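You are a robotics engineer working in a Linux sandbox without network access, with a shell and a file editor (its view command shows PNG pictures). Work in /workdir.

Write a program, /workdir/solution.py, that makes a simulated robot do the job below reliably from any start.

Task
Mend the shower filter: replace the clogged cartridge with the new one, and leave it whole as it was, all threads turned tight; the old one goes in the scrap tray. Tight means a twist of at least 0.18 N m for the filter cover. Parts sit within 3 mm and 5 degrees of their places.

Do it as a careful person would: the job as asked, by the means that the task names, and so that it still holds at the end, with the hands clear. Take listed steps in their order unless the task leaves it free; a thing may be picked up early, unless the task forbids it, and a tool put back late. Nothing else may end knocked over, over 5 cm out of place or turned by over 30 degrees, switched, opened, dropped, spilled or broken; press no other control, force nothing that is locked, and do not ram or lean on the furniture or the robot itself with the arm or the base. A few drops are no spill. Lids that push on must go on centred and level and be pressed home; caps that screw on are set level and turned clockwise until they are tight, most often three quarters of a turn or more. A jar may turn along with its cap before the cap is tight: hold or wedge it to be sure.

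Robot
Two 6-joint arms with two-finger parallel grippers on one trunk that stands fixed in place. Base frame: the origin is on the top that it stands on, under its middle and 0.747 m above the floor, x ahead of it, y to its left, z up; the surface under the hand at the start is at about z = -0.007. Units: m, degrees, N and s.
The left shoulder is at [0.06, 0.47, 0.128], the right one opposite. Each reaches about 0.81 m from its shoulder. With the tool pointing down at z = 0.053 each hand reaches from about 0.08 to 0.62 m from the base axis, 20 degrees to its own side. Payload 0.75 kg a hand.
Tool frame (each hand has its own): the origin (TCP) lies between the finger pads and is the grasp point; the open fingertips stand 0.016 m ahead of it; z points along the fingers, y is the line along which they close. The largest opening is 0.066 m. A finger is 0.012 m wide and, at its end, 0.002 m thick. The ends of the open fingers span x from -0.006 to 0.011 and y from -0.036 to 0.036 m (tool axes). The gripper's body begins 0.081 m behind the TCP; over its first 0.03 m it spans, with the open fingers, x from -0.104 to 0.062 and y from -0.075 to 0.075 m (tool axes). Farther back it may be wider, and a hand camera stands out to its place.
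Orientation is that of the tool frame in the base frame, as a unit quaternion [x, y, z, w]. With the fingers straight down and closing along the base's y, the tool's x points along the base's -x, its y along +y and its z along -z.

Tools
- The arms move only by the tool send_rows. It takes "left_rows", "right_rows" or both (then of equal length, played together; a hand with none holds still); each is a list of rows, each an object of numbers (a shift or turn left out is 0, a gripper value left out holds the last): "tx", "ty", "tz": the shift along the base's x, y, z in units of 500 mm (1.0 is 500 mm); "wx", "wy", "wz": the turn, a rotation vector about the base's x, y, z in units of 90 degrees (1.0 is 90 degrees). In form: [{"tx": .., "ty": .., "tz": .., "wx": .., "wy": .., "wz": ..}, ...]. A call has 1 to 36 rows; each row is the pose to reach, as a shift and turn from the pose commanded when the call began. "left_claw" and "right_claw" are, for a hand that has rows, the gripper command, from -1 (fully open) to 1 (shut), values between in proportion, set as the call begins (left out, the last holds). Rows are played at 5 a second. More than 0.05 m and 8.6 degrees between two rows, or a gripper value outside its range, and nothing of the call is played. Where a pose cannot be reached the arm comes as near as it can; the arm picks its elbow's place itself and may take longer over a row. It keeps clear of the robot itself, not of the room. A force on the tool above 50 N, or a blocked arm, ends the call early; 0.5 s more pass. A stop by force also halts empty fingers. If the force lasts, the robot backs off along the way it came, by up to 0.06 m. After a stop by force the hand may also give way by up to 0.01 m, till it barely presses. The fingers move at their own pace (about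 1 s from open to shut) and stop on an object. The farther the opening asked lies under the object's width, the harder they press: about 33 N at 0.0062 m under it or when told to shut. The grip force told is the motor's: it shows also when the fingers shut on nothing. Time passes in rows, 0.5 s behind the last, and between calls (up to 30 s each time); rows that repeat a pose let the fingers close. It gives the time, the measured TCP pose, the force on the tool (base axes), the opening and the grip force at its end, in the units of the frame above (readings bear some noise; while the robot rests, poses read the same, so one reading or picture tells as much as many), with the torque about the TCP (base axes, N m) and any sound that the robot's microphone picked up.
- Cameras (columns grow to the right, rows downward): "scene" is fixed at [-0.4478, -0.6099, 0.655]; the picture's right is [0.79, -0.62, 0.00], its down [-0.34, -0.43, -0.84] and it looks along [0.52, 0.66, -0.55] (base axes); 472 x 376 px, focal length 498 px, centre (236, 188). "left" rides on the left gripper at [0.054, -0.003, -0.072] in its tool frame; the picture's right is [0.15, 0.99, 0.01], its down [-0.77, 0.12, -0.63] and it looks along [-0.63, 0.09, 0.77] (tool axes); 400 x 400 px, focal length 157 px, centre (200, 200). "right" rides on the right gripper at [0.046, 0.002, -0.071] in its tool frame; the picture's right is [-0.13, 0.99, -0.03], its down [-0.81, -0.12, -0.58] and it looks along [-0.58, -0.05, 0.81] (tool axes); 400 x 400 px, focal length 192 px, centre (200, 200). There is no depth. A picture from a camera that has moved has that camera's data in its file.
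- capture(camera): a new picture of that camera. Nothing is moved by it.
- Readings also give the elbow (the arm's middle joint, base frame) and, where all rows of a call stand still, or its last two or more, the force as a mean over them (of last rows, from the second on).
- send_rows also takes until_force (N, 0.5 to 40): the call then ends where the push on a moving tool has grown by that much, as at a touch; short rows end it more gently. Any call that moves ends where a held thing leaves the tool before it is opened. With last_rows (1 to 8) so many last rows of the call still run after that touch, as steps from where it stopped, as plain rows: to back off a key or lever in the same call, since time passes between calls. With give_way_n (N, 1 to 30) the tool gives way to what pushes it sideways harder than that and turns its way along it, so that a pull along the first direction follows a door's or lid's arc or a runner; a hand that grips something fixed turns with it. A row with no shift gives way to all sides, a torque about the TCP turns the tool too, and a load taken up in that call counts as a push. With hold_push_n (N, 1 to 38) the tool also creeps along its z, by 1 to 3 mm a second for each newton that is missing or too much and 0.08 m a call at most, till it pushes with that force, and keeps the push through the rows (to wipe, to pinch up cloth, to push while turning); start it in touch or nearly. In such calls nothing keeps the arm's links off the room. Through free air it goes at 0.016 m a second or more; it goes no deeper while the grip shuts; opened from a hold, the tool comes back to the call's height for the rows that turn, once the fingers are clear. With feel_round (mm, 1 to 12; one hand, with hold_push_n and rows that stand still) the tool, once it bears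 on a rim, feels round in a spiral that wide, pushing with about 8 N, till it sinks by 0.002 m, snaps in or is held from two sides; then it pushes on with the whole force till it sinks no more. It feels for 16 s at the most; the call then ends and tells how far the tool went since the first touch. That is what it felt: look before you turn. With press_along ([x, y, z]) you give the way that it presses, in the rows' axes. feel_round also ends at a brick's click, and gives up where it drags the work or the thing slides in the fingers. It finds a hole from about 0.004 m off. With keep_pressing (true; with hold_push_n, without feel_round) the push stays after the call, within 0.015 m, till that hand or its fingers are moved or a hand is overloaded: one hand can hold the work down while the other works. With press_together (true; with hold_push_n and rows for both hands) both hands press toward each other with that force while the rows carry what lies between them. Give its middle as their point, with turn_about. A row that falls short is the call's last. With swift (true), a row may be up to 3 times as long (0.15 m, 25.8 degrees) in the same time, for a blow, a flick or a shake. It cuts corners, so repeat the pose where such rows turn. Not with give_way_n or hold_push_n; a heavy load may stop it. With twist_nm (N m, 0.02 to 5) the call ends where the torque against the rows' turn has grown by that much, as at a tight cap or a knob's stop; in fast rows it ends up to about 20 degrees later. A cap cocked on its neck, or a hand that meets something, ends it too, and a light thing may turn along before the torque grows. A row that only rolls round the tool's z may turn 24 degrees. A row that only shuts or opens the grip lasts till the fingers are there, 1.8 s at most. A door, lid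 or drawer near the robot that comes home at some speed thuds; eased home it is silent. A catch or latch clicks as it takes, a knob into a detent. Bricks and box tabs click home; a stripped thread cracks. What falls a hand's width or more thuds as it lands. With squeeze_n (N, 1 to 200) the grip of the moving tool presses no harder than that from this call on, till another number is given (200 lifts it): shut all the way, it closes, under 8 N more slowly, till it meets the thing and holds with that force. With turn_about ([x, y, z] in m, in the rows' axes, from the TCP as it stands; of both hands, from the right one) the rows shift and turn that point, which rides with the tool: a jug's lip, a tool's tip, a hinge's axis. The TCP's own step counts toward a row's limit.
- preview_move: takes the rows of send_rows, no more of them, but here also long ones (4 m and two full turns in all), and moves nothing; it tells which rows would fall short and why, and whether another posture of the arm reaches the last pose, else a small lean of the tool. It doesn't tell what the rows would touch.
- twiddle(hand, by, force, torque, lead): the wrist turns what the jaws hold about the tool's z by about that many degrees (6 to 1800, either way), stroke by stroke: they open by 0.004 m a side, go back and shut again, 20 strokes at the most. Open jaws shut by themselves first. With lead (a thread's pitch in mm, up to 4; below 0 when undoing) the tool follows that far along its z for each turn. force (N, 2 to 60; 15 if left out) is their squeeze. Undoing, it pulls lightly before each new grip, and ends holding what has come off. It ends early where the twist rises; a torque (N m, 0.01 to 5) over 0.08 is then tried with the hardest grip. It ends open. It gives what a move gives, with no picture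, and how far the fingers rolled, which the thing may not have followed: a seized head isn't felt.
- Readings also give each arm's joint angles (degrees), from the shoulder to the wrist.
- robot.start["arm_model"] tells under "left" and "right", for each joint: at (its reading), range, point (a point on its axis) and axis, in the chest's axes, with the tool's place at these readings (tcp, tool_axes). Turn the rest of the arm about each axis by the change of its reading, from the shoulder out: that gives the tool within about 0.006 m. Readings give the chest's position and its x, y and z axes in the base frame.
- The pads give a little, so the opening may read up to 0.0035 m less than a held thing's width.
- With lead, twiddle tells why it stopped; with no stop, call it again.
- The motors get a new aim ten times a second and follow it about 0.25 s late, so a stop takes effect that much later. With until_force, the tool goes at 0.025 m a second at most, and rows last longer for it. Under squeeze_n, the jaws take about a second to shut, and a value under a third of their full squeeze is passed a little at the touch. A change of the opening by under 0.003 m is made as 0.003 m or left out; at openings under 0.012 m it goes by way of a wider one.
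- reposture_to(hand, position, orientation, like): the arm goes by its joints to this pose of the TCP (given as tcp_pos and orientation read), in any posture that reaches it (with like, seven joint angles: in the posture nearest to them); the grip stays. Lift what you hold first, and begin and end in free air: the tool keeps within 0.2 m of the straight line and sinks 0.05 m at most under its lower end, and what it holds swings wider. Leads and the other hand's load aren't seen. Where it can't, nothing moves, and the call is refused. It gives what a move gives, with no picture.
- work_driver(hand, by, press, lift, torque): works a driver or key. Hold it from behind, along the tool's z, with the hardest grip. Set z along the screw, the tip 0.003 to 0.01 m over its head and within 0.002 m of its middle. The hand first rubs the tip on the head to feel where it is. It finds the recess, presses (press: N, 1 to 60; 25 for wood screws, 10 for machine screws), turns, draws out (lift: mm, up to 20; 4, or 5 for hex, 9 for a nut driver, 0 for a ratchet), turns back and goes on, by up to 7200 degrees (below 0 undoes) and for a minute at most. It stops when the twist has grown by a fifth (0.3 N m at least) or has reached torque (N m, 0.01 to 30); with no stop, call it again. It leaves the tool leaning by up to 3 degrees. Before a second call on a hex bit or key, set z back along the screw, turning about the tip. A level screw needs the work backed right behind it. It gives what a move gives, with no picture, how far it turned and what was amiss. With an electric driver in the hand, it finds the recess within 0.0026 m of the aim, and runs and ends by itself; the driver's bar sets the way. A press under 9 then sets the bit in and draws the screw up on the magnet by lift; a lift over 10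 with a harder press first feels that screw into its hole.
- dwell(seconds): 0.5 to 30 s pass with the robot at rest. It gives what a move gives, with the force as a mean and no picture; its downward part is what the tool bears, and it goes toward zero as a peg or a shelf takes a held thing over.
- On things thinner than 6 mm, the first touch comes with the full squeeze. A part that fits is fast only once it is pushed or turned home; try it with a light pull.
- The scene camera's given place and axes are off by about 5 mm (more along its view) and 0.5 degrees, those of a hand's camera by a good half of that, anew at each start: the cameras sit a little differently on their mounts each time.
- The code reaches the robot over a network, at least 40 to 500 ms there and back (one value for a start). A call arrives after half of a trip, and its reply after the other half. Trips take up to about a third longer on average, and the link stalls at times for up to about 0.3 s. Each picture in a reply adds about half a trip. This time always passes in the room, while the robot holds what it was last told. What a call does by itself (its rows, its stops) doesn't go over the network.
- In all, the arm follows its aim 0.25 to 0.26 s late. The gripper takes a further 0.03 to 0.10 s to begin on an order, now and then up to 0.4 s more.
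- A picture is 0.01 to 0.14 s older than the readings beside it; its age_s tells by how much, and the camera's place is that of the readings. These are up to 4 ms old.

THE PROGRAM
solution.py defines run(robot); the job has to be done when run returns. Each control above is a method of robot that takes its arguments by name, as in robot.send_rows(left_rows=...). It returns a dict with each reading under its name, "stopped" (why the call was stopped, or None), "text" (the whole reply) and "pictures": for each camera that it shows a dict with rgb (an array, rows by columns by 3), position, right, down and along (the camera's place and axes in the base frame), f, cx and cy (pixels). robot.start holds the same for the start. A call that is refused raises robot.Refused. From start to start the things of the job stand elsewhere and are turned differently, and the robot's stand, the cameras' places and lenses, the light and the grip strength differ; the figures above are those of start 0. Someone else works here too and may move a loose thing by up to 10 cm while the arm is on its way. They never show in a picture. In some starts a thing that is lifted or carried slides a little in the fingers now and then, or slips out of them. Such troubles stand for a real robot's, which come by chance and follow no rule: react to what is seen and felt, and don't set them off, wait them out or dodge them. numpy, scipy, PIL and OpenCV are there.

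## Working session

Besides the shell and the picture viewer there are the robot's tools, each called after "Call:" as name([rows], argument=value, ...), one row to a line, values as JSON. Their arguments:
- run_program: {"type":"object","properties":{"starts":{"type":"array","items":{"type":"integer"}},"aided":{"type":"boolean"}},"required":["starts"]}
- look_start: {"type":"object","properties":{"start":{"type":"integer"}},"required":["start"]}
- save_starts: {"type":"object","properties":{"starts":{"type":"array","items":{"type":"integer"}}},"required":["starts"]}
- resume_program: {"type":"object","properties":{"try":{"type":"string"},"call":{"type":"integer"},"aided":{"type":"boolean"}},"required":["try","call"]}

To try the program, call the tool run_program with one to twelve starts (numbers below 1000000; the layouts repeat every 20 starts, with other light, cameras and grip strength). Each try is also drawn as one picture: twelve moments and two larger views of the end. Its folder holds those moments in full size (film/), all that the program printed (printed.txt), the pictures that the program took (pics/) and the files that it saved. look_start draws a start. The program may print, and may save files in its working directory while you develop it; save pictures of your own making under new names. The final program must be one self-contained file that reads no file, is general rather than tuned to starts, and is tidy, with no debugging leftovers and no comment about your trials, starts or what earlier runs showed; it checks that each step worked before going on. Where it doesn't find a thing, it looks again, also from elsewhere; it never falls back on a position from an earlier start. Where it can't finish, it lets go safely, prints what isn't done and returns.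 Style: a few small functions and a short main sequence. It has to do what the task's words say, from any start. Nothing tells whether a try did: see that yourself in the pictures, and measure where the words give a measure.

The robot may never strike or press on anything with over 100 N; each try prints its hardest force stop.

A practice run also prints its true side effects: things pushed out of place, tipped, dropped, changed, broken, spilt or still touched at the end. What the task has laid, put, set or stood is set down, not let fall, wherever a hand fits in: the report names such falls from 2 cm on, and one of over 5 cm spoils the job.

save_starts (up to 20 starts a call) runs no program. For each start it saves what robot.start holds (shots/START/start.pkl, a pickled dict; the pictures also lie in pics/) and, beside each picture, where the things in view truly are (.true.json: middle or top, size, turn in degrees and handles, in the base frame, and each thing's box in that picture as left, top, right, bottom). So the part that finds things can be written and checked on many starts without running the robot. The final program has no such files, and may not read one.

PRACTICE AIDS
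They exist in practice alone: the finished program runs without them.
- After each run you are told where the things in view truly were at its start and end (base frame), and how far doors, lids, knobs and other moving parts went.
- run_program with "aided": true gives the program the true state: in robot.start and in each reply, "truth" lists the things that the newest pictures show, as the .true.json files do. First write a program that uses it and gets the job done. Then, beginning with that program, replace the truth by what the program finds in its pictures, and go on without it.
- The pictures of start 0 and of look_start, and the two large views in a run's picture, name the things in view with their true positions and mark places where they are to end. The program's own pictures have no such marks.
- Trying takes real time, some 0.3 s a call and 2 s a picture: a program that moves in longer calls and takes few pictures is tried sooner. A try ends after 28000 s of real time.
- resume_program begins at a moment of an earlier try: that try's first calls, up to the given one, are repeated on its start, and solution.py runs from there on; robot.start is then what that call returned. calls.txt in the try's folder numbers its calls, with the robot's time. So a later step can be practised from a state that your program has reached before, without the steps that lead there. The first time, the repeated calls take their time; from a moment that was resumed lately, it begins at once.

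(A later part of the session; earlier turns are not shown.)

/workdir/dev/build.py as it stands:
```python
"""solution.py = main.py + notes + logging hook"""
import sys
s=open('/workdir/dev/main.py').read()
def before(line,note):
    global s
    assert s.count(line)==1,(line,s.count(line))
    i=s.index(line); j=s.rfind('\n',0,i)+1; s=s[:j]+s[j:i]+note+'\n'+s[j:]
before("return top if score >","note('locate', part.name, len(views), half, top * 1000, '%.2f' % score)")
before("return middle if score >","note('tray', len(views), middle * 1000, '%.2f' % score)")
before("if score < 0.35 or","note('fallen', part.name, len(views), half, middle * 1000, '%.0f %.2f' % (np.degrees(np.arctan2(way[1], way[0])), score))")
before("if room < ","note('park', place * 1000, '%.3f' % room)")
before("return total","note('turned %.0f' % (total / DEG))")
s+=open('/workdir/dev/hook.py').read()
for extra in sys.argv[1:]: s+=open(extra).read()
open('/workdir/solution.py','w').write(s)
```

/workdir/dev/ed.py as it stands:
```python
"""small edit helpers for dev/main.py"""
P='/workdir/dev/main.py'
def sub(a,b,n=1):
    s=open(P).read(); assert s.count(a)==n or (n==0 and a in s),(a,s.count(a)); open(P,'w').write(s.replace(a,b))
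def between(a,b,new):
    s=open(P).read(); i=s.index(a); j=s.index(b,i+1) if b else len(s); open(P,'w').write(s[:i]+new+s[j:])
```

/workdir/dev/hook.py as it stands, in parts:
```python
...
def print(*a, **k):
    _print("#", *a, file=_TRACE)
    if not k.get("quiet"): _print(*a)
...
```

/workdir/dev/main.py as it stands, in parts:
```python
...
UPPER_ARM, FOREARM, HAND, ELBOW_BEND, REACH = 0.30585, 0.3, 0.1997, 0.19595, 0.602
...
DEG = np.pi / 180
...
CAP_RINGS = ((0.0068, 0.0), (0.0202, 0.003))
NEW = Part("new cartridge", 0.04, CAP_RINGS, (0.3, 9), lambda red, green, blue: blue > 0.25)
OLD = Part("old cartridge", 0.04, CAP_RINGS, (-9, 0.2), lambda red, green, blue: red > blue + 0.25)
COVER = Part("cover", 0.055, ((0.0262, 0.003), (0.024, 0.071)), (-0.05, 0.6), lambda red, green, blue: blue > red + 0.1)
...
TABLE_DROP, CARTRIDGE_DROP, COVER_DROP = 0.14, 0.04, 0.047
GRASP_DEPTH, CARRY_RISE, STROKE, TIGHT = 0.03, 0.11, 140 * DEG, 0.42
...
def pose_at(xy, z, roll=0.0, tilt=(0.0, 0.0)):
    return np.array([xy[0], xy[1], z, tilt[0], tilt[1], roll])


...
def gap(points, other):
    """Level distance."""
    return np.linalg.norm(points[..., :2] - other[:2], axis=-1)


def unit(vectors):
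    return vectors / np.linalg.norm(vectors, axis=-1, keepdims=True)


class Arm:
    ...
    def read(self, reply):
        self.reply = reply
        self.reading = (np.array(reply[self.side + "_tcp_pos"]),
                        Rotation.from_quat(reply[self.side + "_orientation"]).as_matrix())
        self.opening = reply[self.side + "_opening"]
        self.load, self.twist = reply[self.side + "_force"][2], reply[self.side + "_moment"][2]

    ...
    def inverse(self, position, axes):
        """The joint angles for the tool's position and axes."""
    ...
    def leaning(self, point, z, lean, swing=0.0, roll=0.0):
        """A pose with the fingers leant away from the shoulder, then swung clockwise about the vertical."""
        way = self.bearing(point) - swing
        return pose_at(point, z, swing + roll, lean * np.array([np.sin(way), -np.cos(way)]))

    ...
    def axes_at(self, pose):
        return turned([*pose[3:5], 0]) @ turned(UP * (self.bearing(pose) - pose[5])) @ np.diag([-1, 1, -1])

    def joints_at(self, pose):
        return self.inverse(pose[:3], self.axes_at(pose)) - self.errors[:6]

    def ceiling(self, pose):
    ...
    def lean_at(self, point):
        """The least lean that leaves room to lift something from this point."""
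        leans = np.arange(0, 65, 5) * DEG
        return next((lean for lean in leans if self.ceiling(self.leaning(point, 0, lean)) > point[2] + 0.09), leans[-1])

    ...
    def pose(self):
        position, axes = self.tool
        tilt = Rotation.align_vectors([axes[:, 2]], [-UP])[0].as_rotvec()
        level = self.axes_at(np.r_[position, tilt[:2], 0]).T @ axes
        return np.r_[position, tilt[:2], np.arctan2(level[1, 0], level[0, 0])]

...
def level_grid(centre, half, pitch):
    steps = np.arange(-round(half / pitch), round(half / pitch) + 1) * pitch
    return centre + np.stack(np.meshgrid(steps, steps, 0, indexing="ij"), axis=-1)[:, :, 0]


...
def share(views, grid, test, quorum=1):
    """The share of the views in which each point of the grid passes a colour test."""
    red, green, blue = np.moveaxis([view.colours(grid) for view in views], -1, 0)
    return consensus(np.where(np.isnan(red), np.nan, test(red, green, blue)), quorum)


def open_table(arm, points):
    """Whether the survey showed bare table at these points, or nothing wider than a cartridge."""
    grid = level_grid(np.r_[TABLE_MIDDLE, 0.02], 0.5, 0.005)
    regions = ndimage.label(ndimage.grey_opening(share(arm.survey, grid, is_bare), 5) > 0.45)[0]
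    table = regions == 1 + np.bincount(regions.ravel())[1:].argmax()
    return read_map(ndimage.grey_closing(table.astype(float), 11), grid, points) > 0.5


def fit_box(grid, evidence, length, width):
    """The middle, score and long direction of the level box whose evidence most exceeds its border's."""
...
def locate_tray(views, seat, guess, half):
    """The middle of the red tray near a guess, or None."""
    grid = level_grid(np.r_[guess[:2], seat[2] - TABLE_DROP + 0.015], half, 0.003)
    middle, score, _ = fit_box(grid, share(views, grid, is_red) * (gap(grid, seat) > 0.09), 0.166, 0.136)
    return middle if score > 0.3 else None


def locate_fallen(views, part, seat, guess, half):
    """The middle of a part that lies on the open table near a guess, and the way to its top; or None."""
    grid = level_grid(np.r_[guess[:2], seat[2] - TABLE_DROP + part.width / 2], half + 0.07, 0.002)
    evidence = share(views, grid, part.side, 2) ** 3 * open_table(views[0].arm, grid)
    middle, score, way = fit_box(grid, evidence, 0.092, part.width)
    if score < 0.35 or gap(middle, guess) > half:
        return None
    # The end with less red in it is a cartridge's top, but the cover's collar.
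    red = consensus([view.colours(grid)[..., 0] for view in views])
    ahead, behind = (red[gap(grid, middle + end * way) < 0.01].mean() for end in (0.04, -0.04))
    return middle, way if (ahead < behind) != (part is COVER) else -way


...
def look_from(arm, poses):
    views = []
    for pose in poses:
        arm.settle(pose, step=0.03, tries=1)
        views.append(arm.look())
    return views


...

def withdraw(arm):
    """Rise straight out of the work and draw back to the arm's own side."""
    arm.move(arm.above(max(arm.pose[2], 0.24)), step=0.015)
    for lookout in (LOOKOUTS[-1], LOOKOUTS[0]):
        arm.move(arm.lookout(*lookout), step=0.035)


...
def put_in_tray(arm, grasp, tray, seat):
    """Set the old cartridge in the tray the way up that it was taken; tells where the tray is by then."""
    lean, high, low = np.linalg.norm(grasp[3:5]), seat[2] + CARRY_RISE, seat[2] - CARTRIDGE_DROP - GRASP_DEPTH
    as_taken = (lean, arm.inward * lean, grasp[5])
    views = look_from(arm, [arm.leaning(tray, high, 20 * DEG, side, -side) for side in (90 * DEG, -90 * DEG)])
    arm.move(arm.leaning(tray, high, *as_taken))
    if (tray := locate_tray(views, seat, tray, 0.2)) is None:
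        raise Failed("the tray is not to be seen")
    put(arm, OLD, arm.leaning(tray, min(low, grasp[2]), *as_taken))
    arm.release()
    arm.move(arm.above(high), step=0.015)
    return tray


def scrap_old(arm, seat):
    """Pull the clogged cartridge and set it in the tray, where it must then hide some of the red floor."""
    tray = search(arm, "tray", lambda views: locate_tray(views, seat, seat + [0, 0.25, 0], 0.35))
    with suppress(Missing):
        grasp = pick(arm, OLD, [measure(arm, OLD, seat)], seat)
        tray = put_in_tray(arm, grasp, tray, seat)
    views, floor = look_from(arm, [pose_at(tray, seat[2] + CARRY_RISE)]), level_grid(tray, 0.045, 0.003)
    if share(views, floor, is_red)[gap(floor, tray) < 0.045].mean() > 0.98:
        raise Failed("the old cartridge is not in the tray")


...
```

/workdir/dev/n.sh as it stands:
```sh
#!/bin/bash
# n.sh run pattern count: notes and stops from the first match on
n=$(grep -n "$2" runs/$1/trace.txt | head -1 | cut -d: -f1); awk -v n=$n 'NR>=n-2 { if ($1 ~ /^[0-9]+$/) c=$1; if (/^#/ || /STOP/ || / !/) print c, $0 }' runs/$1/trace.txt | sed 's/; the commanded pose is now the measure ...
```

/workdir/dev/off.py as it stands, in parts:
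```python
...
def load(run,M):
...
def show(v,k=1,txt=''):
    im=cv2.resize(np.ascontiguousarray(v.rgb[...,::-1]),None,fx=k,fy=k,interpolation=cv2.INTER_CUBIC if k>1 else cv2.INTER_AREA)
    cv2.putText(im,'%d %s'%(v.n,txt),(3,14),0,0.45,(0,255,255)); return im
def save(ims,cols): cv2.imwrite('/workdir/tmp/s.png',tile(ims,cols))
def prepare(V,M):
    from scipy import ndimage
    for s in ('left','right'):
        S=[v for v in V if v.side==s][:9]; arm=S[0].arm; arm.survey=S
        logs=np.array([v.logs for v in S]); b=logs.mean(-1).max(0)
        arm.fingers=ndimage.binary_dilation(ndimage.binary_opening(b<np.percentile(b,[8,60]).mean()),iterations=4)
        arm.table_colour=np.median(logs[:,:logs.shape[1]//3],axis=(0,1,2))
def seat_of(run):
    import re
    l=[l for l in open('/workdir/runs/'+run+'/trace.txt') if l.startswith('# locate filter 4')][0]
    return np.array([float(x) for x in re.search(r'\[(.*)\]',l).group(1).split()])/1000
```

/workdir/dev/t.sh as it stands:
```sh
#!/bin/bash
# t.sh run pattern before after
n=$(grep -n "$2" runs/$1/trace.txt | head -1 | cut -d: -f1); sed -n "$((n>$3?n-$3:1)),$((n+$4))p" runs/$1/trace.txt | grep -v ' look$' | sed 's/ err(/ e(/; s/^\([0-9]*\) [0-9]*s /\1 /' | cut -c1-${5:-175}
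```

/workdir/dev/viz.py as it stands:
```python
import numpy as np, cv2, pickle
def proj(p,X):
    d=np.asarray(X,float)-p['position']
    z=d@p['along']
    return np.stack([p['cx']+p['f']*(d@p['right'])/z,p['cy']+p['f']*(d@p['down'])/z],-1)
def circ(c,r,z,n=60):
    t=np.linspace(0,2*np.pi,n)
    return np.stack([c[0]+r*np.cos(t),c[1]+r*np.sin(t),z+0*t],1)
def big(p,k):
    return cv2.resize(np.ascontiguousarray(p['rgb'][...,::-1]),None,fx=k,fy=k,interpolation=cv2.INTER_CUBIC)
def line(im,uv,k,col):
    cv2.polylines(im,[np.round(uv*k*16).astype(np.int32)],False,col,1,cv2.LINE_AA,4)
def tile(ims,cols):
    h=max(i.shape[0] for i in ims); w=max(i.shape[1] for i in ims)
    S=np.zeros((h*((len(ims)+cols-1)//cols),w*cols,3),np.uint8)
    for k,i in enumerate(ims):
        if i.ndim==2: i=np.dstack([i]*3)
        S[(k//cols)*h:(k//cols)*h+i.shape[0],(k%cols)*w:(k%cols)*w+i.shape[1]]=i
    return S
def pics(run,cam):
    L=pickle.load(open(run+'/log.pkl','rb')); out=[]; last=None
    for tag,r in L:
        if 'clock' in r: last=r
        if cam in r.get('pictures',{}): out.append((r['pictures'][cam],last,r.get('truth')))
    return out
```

View /workdir/tmp/s.png

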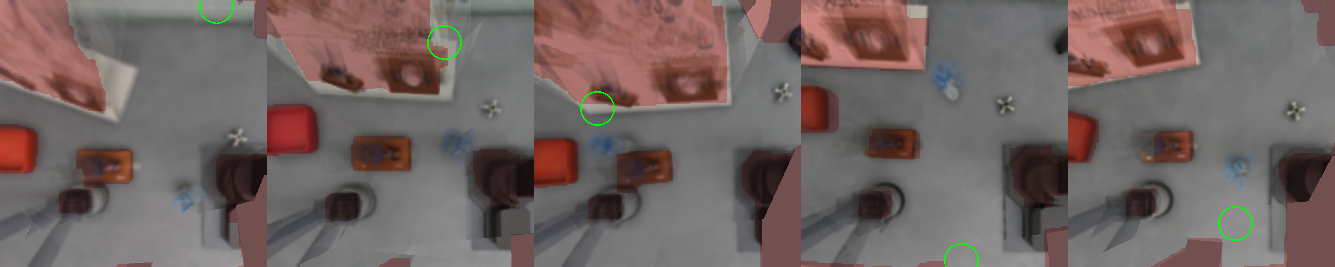

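```bash
cd /workdir && cat > tmp/b.py <<'E'
import sys,time,itertools; sys.path.insert(0,'dev')
from off import *; import main as M
from main import *
NEW=NEW._replace(side=lambda r,g,b:np.maximum(r,b)>.17)
res={}
for r in sorted(glob.glob('runs/02[678]_*')+glob.glob('runs/035_*')):
    if 'sightings' not in open(r+'/trace.txt').read(): continue
    r=r[5:]; V=load(r,M); prepare(V,M); seat=seat_of(r)
    T=[v for v in V if 'sightings' in v.who and 'tour' in v.who][:9]
    if len(T)<9: continue
    arm=T[0].arm
    for key,part in (('new',NEW),('cov',COVER)) if arm.side=='right' else (('old',OLD),):
        grid=level_grid(np.r_[0.2,-0.1,seat[2]-TABLE_DROP+part.width/2],0.48,0.003); op=open_table(arm,grid)
        tr=T[-1].truth[key]; s1=share(T,grid,part.side,2); s0=share(arm.survey,grid,part.side)
        for nm,ev in (('diff',np.maximum(s1-s0,0)**2),('diff*op',np.maximum(s1-s0,0)**2*op),('gate',s1**3*(s0<0.5)),('gate*op',s1**3*(s0<0.5)*op)):
            m,s,w=fit_box(grid,ev,0.092,part.width); d=gap(m,np.array(tr['centre']))
            if tr['tilt']>80: res.setdefault((key,nm,'true'),[]).append(round(s,2) if d<.04 else -round(s,2))
            else: res.setdefault((key,nm,'false'),[]).append(round(s,2))
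for k in sorted(res): print(k,[float(x) for x in (sorted(res[k])[:7] if k[2]=='true' else sorted(res[k])[-3:])])
E
python3 tmp/b.py
```

```text
('cov', 'diff', 'false') [0.54, 0.62, 0.63]
('cov', 'diff', 'true') [0.28, 0.61, 0.73, 0.79, 0.82, 0.82, 0.85]
('cov', 'diff*op', 'false') [0.54, 0.62, 0.63]
('cov', 'diff*op', 'true') [0.28, 0.61, 0.73, 0.79, 0.82, 0.82, 0.85]
('cov', 'gate', 'false') [0.5, 0.59, 0.62]
('cov', 'gate', 'true') [0.22, 0.61, 0.75, 0.81, 0.82, 0.83, 0.85]
('cov', 'gate*op', 'false') [0.5, 0.59, 0.62]
('cov', 'gate*op', 'true') [0.22, 0.61, 0.75, 0.81, 0.82, 0.83, 0.85]
('new', 'diff', 'false') [0.28, 0.34, 0.47]
('new', 'diff', 'true') [0.37, 0.53, 0.56, 0.64, 0.73, 0.82]
('new', 'diff*op', 'false') [0.27, 0.28, 0.33]
('new', 'diff*op', 'true') [0.37, 0.53, 0.56, 0.64, 0.73, 0.82]
('new', 'gate', 'false') [0.32, 0.36, 0.48]
('new', 'gate', 'true') [0.5, 0.54, 0.7, 0.75, 0.81, 0.83]
('new', 'gate*op', 'false') [0.26, 0.27, 0.31]
('new', 'gate*op', 'true') [0.49, 0.54, 0.7, 0.75, 0.81, 0.83]
('old', 'diff', 'false') [0.4]
('old', 'diff', 'true') [-0.07, 0.57, 0.57, 0.61]
('old', 'diff*op', 'false') [0.37]
('old', 'diff*op', 'true') [-0.01, 0.57, 0.57, 0.65]
('old', 'gate', 'false') [0.37]
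('old', 'gate', 'true') [-0.06, 0.57, 0.6, 0.61]
('old', 'gate*op', 'false') [0.34]
('old', 'gate*op', 'true') [-0.02, 0.57, 0.6, 0.65]
```

```bash
cd /workdir && python3 - <<'E'
import sys; sys.path.insert(0,'dev')
from ed import *
sub("lambda red, green, blue: blue > 0.25)","lambda red, green, blue: np.maximum(red, blue) > 0.17)")
sub("""    evidence = share(views, grid, part.side, 2) ** 3 * open_table(views[0].arm, grid)
    middle, score, way = fit_box(grid, evidence, 0.092, part.width)
""","""    arm = views[0].arm
    was_free = open_table(arm, grid) & (share(arm.survey, grid, part.side) < 0.5)
    middle, score, way = fit_box(grid, share(views, grid, part.side, 2) ** 3 * was_free, 0.092, part.width)
""")
sub("""        return self.inverse(pose[:3], self.axes_at(pose)) - self.errors[:6]
""","""        \"\"\"The joint readings for a pose, or for the nearest one that leaves the elbow bent.\"\"\"
        axes = self.axes_at(pose)
        wrist = pose[:3] - HAND * axes[:, 2] - self.shoulder
        return self.inverse(pose[:3] - wrist * max(1 - REACH / np.linalg.norm(wrist), 0), axes) - self.errors[:6]
""")
E
dev/n.sh 035_start75 DROP 12 170; python3 - <<'E'
import pickle
L=pickle.load(open('/workdir/runs/035_start75/log.pkl','rb')); last=None
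for e in L:
    for t in (e[8] if e[0]=='look' else e[4].get('truth')) or []:
        if t['name']=='cross handle' and (t['centre'],t['yaw'])!=last: last=(t['centre'],t['yaw']); print(e[1],e[3],last)
E
dev/t.sh 035_start74 "passed its limit" 6 3 240
```

```text
203 # DROP new 3 carry 0.2
205 205 397s r attempt/seat_new/put/release at(111.2,-217.5,239.5 r19) F(1,1,2) Mz-0.01 op65.6 new(205,-250,11 y-71 t90) !heard: thud
206 # Trying again: the new slipped out of the fingers.
211 # locate new 9 0.32 [ 98. -264. 91.3] 0.92
219 # locate new 4 0.08 [ 18. -344. 71.3] -0.00
219 # fallen new 4 0.06 [ 184. -386. 11.3] 0 0.02
232 # locate new 4 0.08 [ 80. -122. 111.3] 0.00
232 # fallen new 4 0.06 [144. 4. 11.3] 90 0.01
255 # fallen new 9 0.42 [ 250. -392. 11.3] 20 0.55
263 # locate new 4 0.08 [ 290. -315. 77.3] 0.16
263 # fallen new 4 0.06 [ 246. -388. 11.3] 20 0.81
312 # park [ 210. -232. -8.7] 0.101
0 None ([0.275, -0.433, 0.0], 16.0)
304 /take/stand_up/take_fallen/lower/probe ([0.275, -0.432, 0.002], 15.0)
305 /take/stand_up/take_fallen/lower/probe ([0.278, -0.432, 0.001], 4.0)
306 /take/stand_up/take_fallen/lower/probe ([0.278, -0.433, 0.001], 0.0)
307 /take/stand_up/take_fallen/lower/probe ([0.278, -0.433, 0.002], -4.0)
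308 /take/stand_up/take_fallen/lower/probe ([0.277, -0.433, 0.003], -5.0)
309 /take/stand_up/take_fallen/lower/probe ([0.276, -0.433, 0.004], -7.0)
311 w/pick/take/stand_up/take_fallen/probe ([0.28, -0.438, 0.0], -20.0)
254 r ttempt/seat_new/press_home/lower/probe at(169.6,-17.7,147.0 r0) e(-0.4,0.3,2.2,0.3,-0.0,0.0) F(2,5,30) Mz-0.03 op0.0 new(175,-22,85 y-116 t0)
255 r ttempt/seat_new/press_home/lower/probe at(169.6,-17.7,147.0 r0) e(-0.4,0.3,3.0,0.3,-0.0,0.0) F(-1,-2,30) Mz-0.03 op0.0
256 r ttempt/seat_new/press_home/lower/probe at(169.5,-18.9,142.9 r0) e(-0.5,-0.9,-1.0,-0.2,0.0,0.0) F(0,-1,32) Mz-0.06 op0.0 new(175,-22,81 y-116 t1)
257 r ttempt/seat_new/press_home/lower/probe at(169.3,-18.9,139.4 r0) e(-0.7,-0.9,-0.5,-0.3,0.0,0.1) F(1,-0,32) Mz-0.02 op0.0 new(175,-23,77 y-116 t1)
258 r ttempt/seat_new/press_home/lower/probe at(169.4,-17.9,138.2 r0) e(-0.6,0.1,1.8,-0.0,-0.0,0.1) F(2,8,39) Mz-0.01 op0.0 new(175,-22,76 y-116 t1)
259 r anchor moved [0.2 1.2 2.5] 
260 r ttempt/seat_new/press_home/lower/probe at(169.2,-15.9,140.8 r0) e(-0.8,2.1,5.5,0.6,-0.1,0.2) F(-3,-9,-4) Mz0.00 op0.0 new(176,-22,76 y-116 t0) STOP stopped in row 1 (right hand): the force on the tool passed its limit at 50 N (the rea
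261 r attempt/seat_new/press_home/probe at(169.7,-15.3,160.1 r0) e(-0.3,2.7,-0.9,0.2,-0.1,0.1) F(1,3,-5) Mz0.00 op0.0
262 r empt/seat_new/press_home/release/probe at(169.8,-15.7,160.7 r0) e(-0.2,2.3,0.6,0.1,-0.2,0.1) F(-1,-1,-2) Mz0.00 op0.0
263 r attempt/seat_new/press_home/release at(169.8,-15.7,160.7 r0) e(-0.2,2.3,0.6,0.1,-0.2,0.1) F(1,2,0) Mz0.00 op65.8
```

```bash
cd /workdir && python3 dev/build.py && python3 -c "import solution" && rm -f trace.txt
```

```text
(no output)
```

Call:
run_program(starts=[83,84,85,86,87,88,89,91,92,96,98,99], aided=true)

```text
start 83: the program ran to its end; ended at 597 s after 323 calls; force stops 0; side effects: none; picture: runs/036_start83/film.png
truly, at the start (base frame, m): new cartridge middle [0.175, -0.089, 0.048], turned 49.0 degrees; filter cover middle [0.093, -0.153, 0.1], turned -98.0 degrees; clogged cartridge middle [0.093, -0.153, 0.091], turned -98.0 degrees; scrap top [0.202, 0.115, -0.002], turned -107.0 degrees; cross handle middle [0.237, -0.541, 0.003], turned -19.0 degrees; tape measure middle [0.333, -0.701, 0.026], turned -64.0 degrees; leaflet middle [0.375, -0.163, 0.134], turned -91.0 degrees
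truly, at the end (base frame, m): new cartridge middle [0.094, -0.153, 0.091], turned -75.0 degrees; filter cover middle [0.093, -0.153, 0.1], turned -23.0 degrees; clogged cartridge middle [0.199, 0.118, 0.052], turned -50.0 degrees; scrap top [0.202, 0.115, -0.002], turned -107.0 degrees; leaflet middle [0.375, -0.163, 0.134], turned -91.0 degrees; cross handle middle [0.237, -0.541, 0.003], turned -19.0 degrees; scrap tray middle [0.202, 0.115, 0.011], turned -107.0 degrees
Done: the new cartridge is in, the cover is tight and the old cartridge is in the tray.

start 84: the program ran to its end; ended at 584 s after 317 calls; force stops 1, the hardest at 50 N; side effects: none; picture: runs/036_start84/film.png
truly, at the start (base frame, m): new cartridge middle [0.095, -0.181, 0.043], turned 101.0 degrees; filter cover middle [0.171, -0.039, 0.091], turned 114.0 degrees; clogged cartridge middle [0.171, -0.039, 0.081], turned -59.0 degrees; scrap top [0.076, 0.233, -0.001], turned -57.0 degrees; leaflet middle [0.404, 0.151, 0.137], turned -60.0 degrees; cross handle middle [0.489, -0.237, 0.004], turned 16.0 degrees; scrap tray middle [0.076, 0.233, 0.011], turned -57.0 degrees
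truly, at the end (base frame, m): new cartridge middle [0.171, -0.039, 0.081], turned -24.0 degrees; filter cover middle [0.171, -0.039, 0.089], turned 152.0 degrees; clogged cartridge middle [0.077, 0.232, 0.047], turned -63.0 degrees; scrap top [0.076, 0.229, -0.001], turned -57.0 degrees; leaflet middle [0.404, 0.151, 0.137], turned -60.0 degrees; scrap tray middle [0.076, 0.229, 0.011], turned -57.0 degrees; cross handle middle [0.489, -0.237, 0.004], turned 16.0 degrees
Done: the new cartridge is in, the cover is tight and the old cartridge is in the tray.

start 85: the program ran to its end; ended at 518 s after 318 calls; force stops 0; side effects: none; picture: runs/036_start85/film.png
truly, at the start (base frame, m): new cartridge middle [0.293, -0.252, 0.044], turned 79.0 degrees; filter cover middle [0.345, -0.09, 0.095], turned -18.0 degrees; clogged cartridge middle [0.345, -0.09, 0.085], turned -88.0 degrees; scrap top [0.385, 0.21, -0.004], turned -82.0 degrees; scrap tray middle [0.385, 0.21, 0.008], turned -82.0 degrees; leaflet middle [0.618, -0.157, 0.119], turned -99.0 degrees; cross handle middle [0.549, -0.437, 0.0], turned -40.0 degrees
truly, at the end (base frame, m): new cartridge middle [0.345, -0.091, 0.085], turned 11.0 degrees; filter cover middle [0.345, -0.09, 0.095], turned -84.0 degrees; clogged cartridge middle [0.383, 0.21, 0.048], turned -35.0 degrees; scrap top [0.386, 0.211, -0.004], turned -82.0 degrees; scrap tray middle [0.386, 0.211, 0.008], turned -82.0 degrees
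Done: the new cartridge is in, the cover is tight and the old cartridge is in the tray.

start 86: the program ran to its end; ended at 615 s after 324 calls; force stops 0; side effects: none; picture: runs/036_start86/film.png
truly, at the start (base frame, m): new cartridge middle [0.301, -0.183, 0.043], turned -56.0 degrees; filter cover middle [0.221, -0.1, 0.091], turned 31.0 degrees; clogged cartridge middle [0.221, -0.1, 0.082], turned -57.0 degrees; scrap top [0.1, 0.188, -0.002], turned -47.0 degrees; leaflet middle [0.402, 0.145, 0.125], turned -58.0 degrees; scrap tray middle [0.1, 0.188, 0.011], turned -47.0 degrees; cross handle middle [0.504, -0.372, 0.003], turned -1.0 degrees
truly, at the end (base frame, m): new cartridge middle [0.222, -0.1, 0.082], turned -100.0 degrees; filter cover middle [0.221, -0.1, 0.09], turned 0.0 degrees; clogged cartridge middle [0.101, 0.186, 0.047], turned -45.0 degrees; scrap top [0.101, 0.188, -0.002], turned -47.0 degrees; leaflet middle [0.402, 0.145, 0.125], turned -58.0 degrees; scrap tray middle [0.101, 0.188, 0.011], turned -47.0 degrees; cross handle middle [0.504, -0.372, 0.003], turned -1.0 degrees
Done: the new cartridge is in, the cover is tight and the old cartridge is in the tray.

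start 87: the program ran to its end; ended at 530 s after 312 calls; force stops 0; side effects: none; picture: runs/036_start87/film.png
truly, at the start (base frame, m): new cartridge middle [0.241, -0.241, 0.046], turned -113.0 degrees; filter cover middle [0.204, -0.088, 0.096], turned 85.0 degrees; clogged cartridge middle [0.204, -0.088, 0.086], turned -97.0 degrees; scrap top [0.315, 0.187, 0.0], turned -100.0 degrees; leaflet middle [0.434, -0.195, 0.136], turned -94.0 degrees; scrap tray middle [0.315, 0.187, 0.012], turned -100.0 degrees; cross handle middle [0.271, -0.482, 0.005], turned -8.0 degrees; tape measure middle [0.512, -0.679, 0.027], turned -71.0 degrees
truly, at the end (base frame, m): new cartridge middle [0.204, -0.088, 0.086], turned 174.0 degrees; filter cover middle [0.204, -0.088, 0.095], turned -4.0 degrees; clogged cartridge middle [0.32, 0.185, 0.05], turned -55.0 degrees; scrap top [0.315, 0.187, 0.0], turned -100.0 degrees; cross handle middle [0.271, -0.482, 0.005], turned -8.0 degrees; leaflet middle [0.434, -0.195, 0.136], turned -94.0 degrees; scrap tray middle [0.315, 0.187, 0.012], turned -100.0 degrees
Done: the new cartridge is in, the cover is tight and the old cartridge is in the tray.

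start 88: the program ran to its end; ended at 568 s after 331 calls; force stops 0; side effects: none; picture: runs/036_start88/film.png
truly, at the start (base frame, m): new cartridge middle [0.124, -0.153, 0.045], turned -7.0 degrees; filter cover middle [0.185, -0.126, 0.093], turned -81.0 degrees; clogged cartridge middle [0.185, -0.126, 0.084], turned -81.0 degrees; scrap top [0.196, 0.178, 0.0], turned -93.0 degrees; cross handle middle [0.464, -0.466, 0.005], turned 52.0 degrees; leaflet middle [0.5, -0.157, 0.133], turned -84.0 degrees; tape measure middle [0.577, -0.624, 0.03], turned -100.0 degrees
truly, at the end (base frame, m): new cartridge middle [0.185, -0.126, 0.084], turned 179.0 degrees; filter cover middle [0.185, -0.126, 0.093], turned 24.0 degrees; clogged cartridge middle [0.196, 0.182, 0.049], turned -42.0 degrees; scrap top [0.196, 0.178, 0.0], turned -93.0 degrees; scrap tray middle [0.196, 0.178, 0.012], turned -93.0 degrees; cross handle middle [0.464, -0.466, 0.005], turned 52.0 degrees; leaflet middle [0.5, -0.157, 0.133], turned -84.0 degrees
Done: the new cartridge is in, the cover is tight and the old cartridge is in the tray.

start 89: the program ran to its end; ended at 624 s after 316 calls; force stops 0; side effects: none; picture: runs/036_start89/film.png
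truly, at the start (base frame, m): new cartridge middle [0.158, -0.275, 0.048], turned -62.0 degrees; filter cover middle [0.175, -0.02, 0.099], turned -91.0 degrees; clogged cartridge middle [0.175, -0.02, 0.09], turned -91.0 degrees; scrap top [0.25, 0.261, 0.0], turned -84.0 degrees; leaflet middle [0.415, -0.118, 0.127], turned -93.0 degrees; scrap tray middle [0.25, 0.261, 0.012], turned -84.0 degrees; cross handle middle [0.369, -0.429, 0.004], turned 56.0 degrees
truly, at the end (base frame, m): new cartridge middle [0.175, -0.02, 0.09], turned -126.0 degrees; filter cover middle [0.175, -0.02, 0.099], turned 4.0 degrees; clogged cartridge middle [0.251, 0.262, 0.052], turned -61.0 degrees; scrap top [0.25, 0.26, 0.0], turned -84.0 degrees; scrap tray middle [0.25, 0.26, 0.012], turned -84.0 degrees; cross handle middle [0.369, -0.429, 0.004], turned 56.0 degrees; leaflet middle [0.415, -0.118, 0.127], turned -93.0 degrees; tape measure middle [0.475, -0.57, 0.026], turned -76.0 degrees
Done: the new cartridge is in, the cover is tight and the old cartridge is in the tray.

start 91: the program ran to its end; ended at 560 s after 313 calls; force stops 0; side effects: none; picture: runs/036_start91/film.png
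truly, at the start (base frame, m): new cartridge middle [0.159, -0.178, 0.043], turned -171.0 degrees; filter cover middle [0.303, -0.099, 0.09], turned 93.0 degrees; clogged cartridge middle [0.303, -0.099, 0.081], turned -94.0 degrees; scrap top [0.391, 0.162, 0.0], turned -103.0 degrees; scrap tray middle [0.391, 0.162, 0.011], turned -103.0 degrees; leaflet middle [0.619, -0.147, 0.134], turned -99.0 degrees
truly, at the end (base frame, m): new cartridge middle [0.304, -0.099, 0.081], turned 39.0 degrees; filter cover middle [0.303, -0.099, 0.089], turned -5.0 degrees; clogged cartridge middle [0.391, 0.165, 0.047], turned -45.0 degrees; scrap top [0.391, 0.162, 0.0], turned -103.0 degrees; cross handle middle [0.368, -0.519, 0.005], turned -59.0 degrees; scrap tray middle [0.391, 0.162, 0.011], turned -103.0 degrees
Done: the new cartridge is in, the cover is tight and the old cartridge is in the tray.

start 92: the program ran to its end; ended at 527 s after 314 calls; force stops 0; side effects: none; picture: runs/036_start92/film.png
truly, at the start (base frame, m): new cartridge middle [0.166, -0.185, 0.042], turned -25.0 degrees; filter cover middle [0.177, -0.056, 0.093], turned -23.0 degrees; clogged cartridge middle [0.177, -0.056, 0.083], turned -87.0 degrees; scrap top [0.236, 0.236, -0.004], turned -90.0 degrees; leaflet middle [0.393, -0.132, 0.114], turned -78.0 degrees; scrap tray middle [0.236, 0.236, 0.008], turned -90.0 degrees; cross handle middle [0.379, -0.459, 0.0], turned -53.0 degrees
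truly, at the end (base frame, m): new cartridge middle [0.177, -0.056, 0.083], turned -51.0 degrees; filter cover middle [0.177, -0.056, 0.092], turned 151.0 degrees; clogged cartridge middle [0.238, 0.233, 0.047], turned -57.0 degrees; scrap top [0.236, 0.236, -0.004], turned -90.0 degrees; scrap tray middle [0.236, 0.236, 0.008], turned -90.0 degrees; cross handle middle [0.379, -0.459, 0.0], turned -53.0 degrees; leaflet middle [0.393, -0.132, 0.114], turned -78.0 degrees
Done: the new cartridge is in, the cover is tight and the old cartridge is in the tray.

start 96: the program ran to its end; ended at 673 s after 378 calls; force stops 0; side effects: none; picture: runs/036_start96/film.png
truly, at the start (base frame, m): new cartridge middle [0.288, -0.201, 0.044], turned -17.0 degrees; filter cover middle [0.176, -0.211, 0.09], turned -14.0 degrees; clogged cartridge middle [0.176, -0.211, 0.081], turned -102.0 degrees; scrap top [0.312, 0.051, 0.001], turned -87.0 degrees; leaflet middle [0.461, -0.343, 0.137], turned -94.0 degrees; cross handle middle [0.27, -0.644, 0.006], turned 6.0 degrees
truly, at the end (base frame, m): new cartridge middle [0.177, -0.211, 0.081], turned -91.0 degrees; filter cover middle [0.176, -0.211, 0.09], turned 138.0 degrees; clogged cartridge middle [0.312, 0.061, 0.048], turned -17.0 degrees; scrap top [0.312, 0.051, 0.001], turned -87.0 degrees; leaflet middle [0.461, -0.343, 0.137], turned -94.0 degrees; cross handle middle [0.27, -0.644, 0.006], turned 6.0 degrees
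Trying again: the left hand cannot reach that far.
Done: the new cartridge is in, the cover is tight and the old cartridge is in the tray.

start 98: the program ran to its end; ended at 678 s after 326 calls; force stops 0; side effects: none; picture: runs/036_start98/film.png
truly, at the start (base frame, m): new cartridge middle [0.061, -0.287, 0.046], turned -92.0 degrees; filter cover middle [0.095, -0.117, 0.094], turned 25.0 degrees; clogged cartridge middle [0.095, -0.117, 0.085], turned -88.0 degrees; scrap top [0.156, 0.173, 0.001], turned -90.0 degrees; cross handle middle [0.287, -0.499, 0.006], turned -22.0 degrees; leaflet middle [0.327, -0.193, 0.136], turned -101.0 degrees
truly, at the end (base frame, m): new cartridge middle [0.094, -0.117, 0.085], turned 128.0 degrees; filter cover middle [0.095, -0.117, 0.093], turned -172.0 degrees; clogged cartridge middle [0.155, 0.173, 0.05], turned -54.0 degrees; scrap top [0.156, 0.173, 0.001], turned -90.0 degrees; leaflet middle [0.327, -0.193, 0.136], turned -101.0 degrees; cross handle middle [0.287, -0.499, 0.006], turned -22.0 degrees; scrap tray middle [0.156, 0.173, 0.012], turned -90.0 degrees
Done: the new cartridge is in, the cover is tight and the old cartridge is in the tray.

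start 99: the program ran to its end; ended at 586 s after 335 calls; force stops 0; side effects: none; picture: runs/036_start99/film.png
truly, at the start (base frame, m): new cartridge middle [-0.001, -0.187, 0.04], turned -84.0 degrees; filter cover middle [0.112, -0.117, 0.085], turned -90.0 degrees; clogged cartridge middle [0.112, -0.117, 0.077], turned -90.0 degrees; scrap top [0.176, 0.17, -0.002], turned -84.0 degrees; leaflet middle [0.316, -0.243, 0.134], turned -90.0 degrees; cross handle middle [0.296, -0.519, 0.003], turned 11.0 degrees
truly, at the end (base frame, m): new cartridge middle [0.112, -0.118, 0.078], turned 135.0 degrees; filter cover middle [0.112, -0.117, 0.085], turned 148.0 degrees; clogged cartridge middle [0.176, 0.167, 0.044], turned -56.0 degrees; scrap top [0.176, 0.17, -0.002], turned -84.0 degrees; leaflet middle [0.316, -0.243, 0.134], turned -90.0 degrees; cross handle middle [0.296, -0.519, 0.003], turned 11.0 degrees; scrap tray middle [0.176, 0.17, 0.01], turned -84.0 degrees
Done: the new cartridge is in, the cover is tight and the old cartridge is in the tray.
```

```bash
cd /workdir && dev/n.sh 036_start96 "tray 9" 10 200; dev/t.sh 036_start96 "Trying again" 5 1 200; dev/t.sh 036_start84 "passed its limit" 6 2 220; for r in runs/0[23]*_start{16,36,56,76,96}; do echo -n "$r "; grep -m3 "locate old" $r/trace.txt | sed 's/# locate old cartridge//; s/  */ /g' | tr '\n' ';'; echo; done
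```

```text
105 # tray 9 [308. 49. 1.7] 0.68
113 # locate old 4 0.08 [ 157.5 -219. 125.7] 0.67
121 # locate old 4 0.08 [ 157.5 -219. 125.7] 0.69
125 # locate old 1 0.04 [ 157. -218.5 125.7] 0.68
141 # tray 2 [299. -71. 1.7] 0.48
163 # Trying again: the left hand cannot reach that far.
168 # tray 9 [308. 49. 1.7] 0.68
176 # locate old 4 0.08 [ 187.5 -157. 140.7] 0.23
195 # fallen old 9 0.42 [ 310. -104. 6.7] 105 0.53
203 # locate old 4 0.08 [297.5 -72.5 86.7] 0.73
159 l /scrap_old/put_in_tray/put/lower/probe at(298.6,-72.0,66.4 r-45) e(-0.4,-1.0,2.3,-0.1,-0.2,-0.1) F(-0,-3,6) Mz0.23 op35.5 old(313,-62,44 y-46 t1)
160 l /scrap_old/put_in_tray/put/lower/probe at(298.7,-72.3,66.3 r-45) e(-0.3,-1.3,2.8,-0.3,-0.7,0.2) F(1,-7,11) Mz0.18 op35.5 old(313,-62,44 y-46 t0)
161 l pt/scrap_old/put_in_tray/release/probe at(299.0,-72.6,66.3 r-45) e(0.0,-1.6,0.1,-0.4,-0.3,0.2) F(2,-13,0) Mz0.17 op35.5 old(313,-63,44 y-46 t1)
162 l attempt/scrap_old/put_in_tray/release at(298.5,-70.3,64.7 r-45) e(-0.5,0.7,-1.6,0.3,0.1,-0.2) F(-0,0,-2) Mz0.07 op66.0 old(313,-62,44 y-46 t0)
163 l attempt/scrap_old/put_in_tray/probe at(299.2,-70.6,237.8 r-45) e(0.2,0.4,1.1,-0.1,0.2,-0.3) F(-2,10,-3) Mz0.02 op66.0
# Trying again: the left hand cannot reach that far.
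164 l attempt/let_go/release/probe at(299.3,-69.8,237.2 r-45) e(0.3,1.2,-0.6,0.2,0.1,-0.2) F(-1,8,-5) Mz-0.19 op66.0
220 r attempt/seat_new/put/lower/probe at(177.1,-39.5,112.5 r90) e(0.6,-0.5,2.3,0.2,-0.0,0.0) F(0,1,32) Mz-0.04 op36.3 new(171,-39,92 y-25 t0)
221 r attempt/seat_new/put/lower/probe at(177.0,-39.4,111.0 r90) e(0.5,-0.4,1.5,0.1,-0.1,0.2) F(-2,-3,32) Mz0.01 op36.3 new(171,-39,90 y-25 t0)
222 r attempt/seat_new/put/lower/probe at(177.3,-39.1,105.8 r90) e(0.8,-0.1,-2.2,-0.0,-0.1,0.1) F(0,2,34) Mz-0.02 op36.3 new(171,-39,85 y-25 t0)
223 r attempt/seat_new/put/lower/probe at(177.4,-39.4,103.5 r90) e(0.9,-0.4,0.7,0.1,-0.1,-0.2) F(1,1,34) Mz-0.02 op36.3 new(171,-39,83 y-24 t0)
224 r attempt/seat_new/put/lower/probe at(177.4,-39.2,101.6 r90) e(0.9,-0.2,1.1,-0.0,-0.1,-0.2) F(0,-1,34) Mz0.00 op36.3 new(171,-39,81 y-24 t0)
225 r anchor moved [0. 0. 0.] 
226 r attempt/seat_new/put/lower/probe at(176.9,-39.1,101.6 r90) e(0.4,-0.1,3.0,-0.0,-0.1,-0.2) F(2,4,-1) Mz0.00 op36.3 STOP stopped in row 1 (right hand): the force on the tool passed its limit at 50 N (the readings are
227 r attempt/seat_new/release/probe at(176.9,-39.1,101.6 r90) e(0.4,-0.1,0.0,-0.0,-0.1,-0.2) F(3,8,1) Mz-0.02 op36.3
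228 r attempt/seat_new/release at(177.1,-39.1,101.6 r90) e(0.6,-0.1,-0.0,-0.2,-0.2,-0.2) F(0,1,-0) Mz-0.02 op66.0
runs/023_start16 
runs/025_start36  4 0.04 [ 157.5 -218. 125.7] 0.67; 4 0.04 [ 157.5 -217.5 125.7] 0.72; 1 0.04 [ 157.5 -217.5 125.7] 0.67;
runs/026_start36  4 0.04 [ 157.5 -219.5 123.7] 0.68; 4 0.04 [ 157.5 -219.5 123.7] 0.71; 1 0.04 [ 157.5 -219.5 123.7] 0.65;
runs/027_start36  4 0.04 [ 157.5 -217.5 124.7] 0.67; 4 0.04 [ 157.5 -217.5 124.7] 0.71; 1 0.04 [ 157. -216.5 124.7] 0.64;
runs/028_start36  4 0.08 [ 157.5 -218.5 124.7] 0.69; 4 0.08 [ 157.5 -217. 125.7] 0.69; 1 0.04 [ 157. -216.5 125.7] 0.65;
runs/025_start56  4 0.04 [ 157.5 -217.5 126.7] 0.65; 4 0.04 [ 157.5 -218.5 125.7] 0.70; 1 0.04 [ 157. -216. 125.7] 0.67;
runs/035_start76  4 0.08 [ 157.5 -216.5 127.7] 0.65; 4 0.08 [ 157.5 -217.5 126.7] 0.67; 1 0.04 [ 157.5 -218.5 126.7] 0.67;
runs/036_start96  4 0.08 [ 157.5 -219. 125.7] 0.67; 4 0.08 [ 157.5 -219. 125.7] 0.69; 1 0.04 [ 157. -218.5 125.7] 0.68;
```

```bash
cd /workdir && cat > tmp/b.py <<'E'
import sys,time,itertools; sys.path.insert(0,'dev')
from off import *; import main as M
from main import *
g=lambda a:cv2.resize(cv2.cvtColor((np.clip(a,0,1)*255).astype(np.uint8)[::-1,::-1],cv2.COLOR_GRAY2BGR),(300,300))
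r='036_start96'; V=load(r,M); prepare(V,M); seat=seat_of(r)
T=[v for v in V if 'put_in_tray' in v.who][:2]
grid=level_grid(np.r_[.308,.049,0.0017],0.2,0.003)
save([show(v,.75) for v in T]+[g(share(T,grid,is_red))],3)
E
python3 tmp/b.py; grep -h "# tray 2" runs/0[23]*/trace.txt | awk '{print $NF}' | sort -n | head -12 | tr '\n' ' '
```

```text
0.24 0.31 0.33 0.48 0.49 0.51 0.52 0.58 0.59 0.59 0.59 0.59 
```

View /workdir/tmp/s.png

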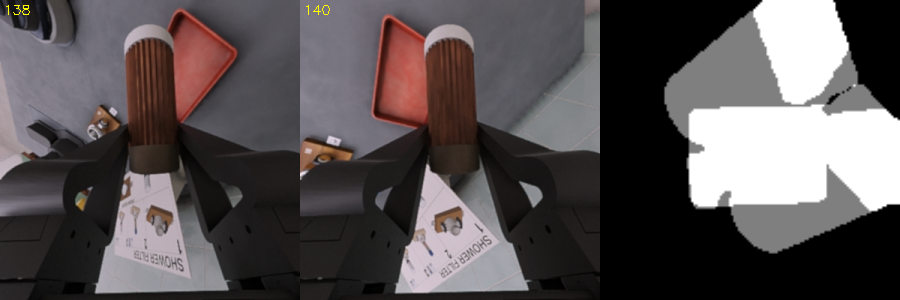

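```bash
cd /workdir && cat > tmp/b.py <<'E'
import sys,time,itertools; sys.path.insert(0,'dev')
from off import *; import main as M
from main import *
fb=M.fit_box; F=[]
M.fit_box=lambda *a:(F.append(fb(*a)),F[-1])[1]
res={}
for r in sorted(glob.glob('runs/02[678]_*')+glob.glob('runs/03[3-6]_*')):
    r=r[5:]; V=load(r,M); prepare(V,M); seat=seat_of(r)
    T=[v for v in V if v.side=='left' and v.op<0.05][:2]
    if len(T)<2: continue
    t0=locate_tray(T[0].arm.survey,seat,seat+[0,.25,0],.35); logs=[v.logs.copy() for v in T]
    for nm in ('none','chroma','band.23','band.26'):
        for v,l in zip(T,logs):
            v.logs=l.copy()
            if nm=='chroma': v.logs[np.abs(ndimage.gaussian_filter((logs[0]-logs[1])@[1,-1,0],2))<0.2]=np.nan
            if nm[0]=='b':
                uv=(np.stack(np.meshgrid(np.arange(400),np.arange(400)),-1)-v.centre)/v.focal
                v.logs[np.abs(unit(np.dstack([uv,np.ones((400,400))]))@v.mount[1][1])<float(nm[4:])]=np.nan
        locate_tray(T,seat,t0,0.2); res.setdefault(nm,[]).append((F[-1][1],1000*gap(F[-1][0],t0)))
for k,a in res.items():
    a=np.array(a); print(k,len(a),'scores',(100*np.sort(a[:,0])[:6]).round(),'err',np.median(a[:,1]),np.sort(a[:,1])[-8:])
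E
python3 tmp/b.py
```

```text
none 66 scores [22. 25. 32. 47. 48. 48.] err 4.242640687119289 [  9.5   9.5  10.8  12.   21.8  22.8  25.6 120.3]
chroma 66 scores [3. 3. 5. 5. 5. 6.] err 6.000000000000005 [ 10.8  13.4  16.2  19.   19.   24.7  40.  126.6]
band.23 66 scores [3. 3. 3. 4. 4. 4.] err 4.242640687119289 [ 24.2  34.2  45.   51.1  78.1 102.7 108.2 135.1]
band.26 66 scores [0. 0. 0. 0. 1. 1.] err 4.242640687119289 [120.6 123.1 138.5 144.1 160.  186.4 284.3 284.3]
```

```bash
cd /workdir && cat > tmp/c.py <<'E'
import sys,time,itertools; sys.path.insert(0,'dev')
from off import *; import main as M
from main import *
g=lambda a:cv2.resize(cv2.cvtColor((np.clip(a,0,1)*255).astype(np.uint8)[::-1,::-1],cv2.COLOR_GRAY2BGR),(200,200))
fb=M.fit_box; F=[]
M.fit_box=lambda *a:(F.append(fb(*a)+(a[1],)),F[-1][:3])[1]
ims=[]
for r in sorted(glob.glob('runs/02[678]_*')+glob.glob('runs/03[3-6]_*')):
    r=r[5:]; V=load(r,M); prepare(V,M); seat=seat_of(r)
    T=[v for v in V if v.side=='left' and v.op<0.05][:2]
    if len(T)<2: continue
    t0=locate_tray(T[0].arm.survey,seat,seat+[0,.25,0],.35); logs=[v.logs.copy() for v in T]; s0=F[-1][1]
    locate_tray(T,seat,t0,0.2); s1=F[-1][1]
    for v in T: v.logs[np.abs(ndimage.gaussian_filter((logs[0]-logs[1])@[1,-1,0],2))<0.2]=np.nan
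    locate_tray(T,seat,t0,0.2)
    if F[-1][1]<0.4 or s1<.4:
        print(r,'%.2f %.2f %.2f'%(s0,s1,F[-1][1]),end='; ')
        ims+=[show(T[0],.5,r),g(F[-2][3]),g(F[-1][3])]
save(ims[:12],6)
E
python3 tmp/c.py
```

```text
026_start36 0.70 0.22 0.15; 026_start40 0.93 0.66 0.05; 026_start41 0.87 0.48 0.03; 026_start42 0.76 0.53 0.15; 026_start43 0.86 0.32 0.05; 026_start44 0.83 0.76 0.03; 026_start45 0.77 0.25 0.06; 026_start46 0.85 0.51 0.09; 026_start47 0.86 0.57 0.07; 026_start48 0.72 0.60 0.10; 026_start49 0.93 0.86 0.08; 026_start51 0.63 0.47 0.05; 
```

View /workdir/tmp/s.png

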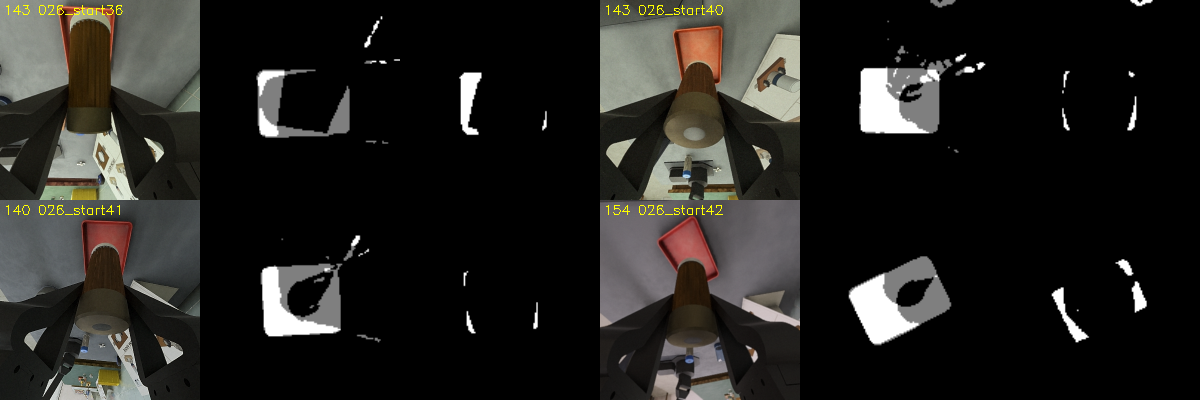

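```bash
cd /workdir && sed -i "s/02\[678\]/02[78]/" tmp/b.py && python3 tmp/b.py
```

```text
none 54 scores [48. 52. 59. 59. 59. 59.] err 4.242640687119289 [  8.5   9.    9.5   9.5  10.8  12.   22.8 120.3]
chroma 54 scores [67. 70. 71. 72. 72. 73.] err 6.000000000000005 [ 9.5  9.5  9.5  9.5 10.8 10.8 16.2 19. ]
band.23 54 scores [70. 75. 75. 76. 77. 77.] err 4.242640687119289 [ 6.7  9.   9.   9.5  9.5  9.5  9.5 21.8]
band.26 54 scores [57. 62. 63. 63. 63. 64.] err 4.242640687119289 [ 6.7  9.   9.   9.5  9.5  9.5  9.5 21.8]
```

```bash
cd /workdir && python3 - <<'E'
import sys; sys.path.insert(0,'dev')
from ed import *
sub('''def withdraw(arm):''','''def look_past(arm, point, z):
    """Pictures of a point from both sides of the held part, blanked where they are alike, as they are on that part."""
    views = look_from(arm, [arm.leaning(point, z, 20 * DEG, side, -side) for side in (90 * DEG, -90 * DEG)])
    alike = np.abs(ndimage.gaussian_filter((views[0].logs - views[1].logs) @ [1, -1, 0], 2)) < 0.2
    for view in views:
        view.logs[alike] = np.nan
    return views


def withdraw(arm):''')
sub('''    views = look_from(arm, [arm.leaning(tray, high, 20 * DEG, side, -side) for side in (90 * DEG, -90 * DEG)])
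''','''    views = look_past(arm, tray, high)
''')
sub('''    views, floor = look_from(arm, [pose_at(tray, seat[2] + CARRY_RISE)]), level_grid(tray, 0.045, 0.003)
''','''    views = look_from(arm, [arm.leaning(tray, seat[2] + CARRY_RISE, arm.lean_at(np.r_[tray[:2], seat[2]]))])
    floor = level_grid(tray, 0.045, 0.003)
''')
E
cat > tmp/c.py <<'E'
import sys,re; sys.path.insert(0,'dev')
from off import *; import main as M
from main import *
out=[]
for r in sorted(glob.glob('runs/028_*')+glob.glob('runs/03[3-6]_*')):
    m=re.findall(r'# tray 2 \[(.*)\]',open(r+'/trace.txt').read())
    r=r[5:]; V=load(r,M); prepare(V,M)
    v=[v for v in V if v.side=='left'][-1]
    if not m or 'pick' in v.who or 'scrap_old/look' not in v.who: continue
    tray=np.array(m[-1].split(),float)/1000; floor=level_grid(tray,.045,.003)
    out.append(share([v],floor,is_red)[gap(floor,tray)<.045].mean()*100)
print(np.sort(out).round())
E
python3 tmp/c.py
```

```text
[49. 56. 57. 57. 58. 58. 58. 59. 59. 59. 60. 60. 61. 61. 61. 61. 61. 61. 61. 62. 62. 62. 62. 62. 62. 62. 63. 63. 63. 63. 63. 63. 64. 64. 64. 64. 64. 65. 65. 65. 65. 69. 72. 87. 88. 94.]
```

```bash
cd /workdir && python3 dev/build.py && python3 -c "import solution" && rm -f trace.txt; cp dev/main.py dev/main_v4.py
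```

```text
(no output)
```

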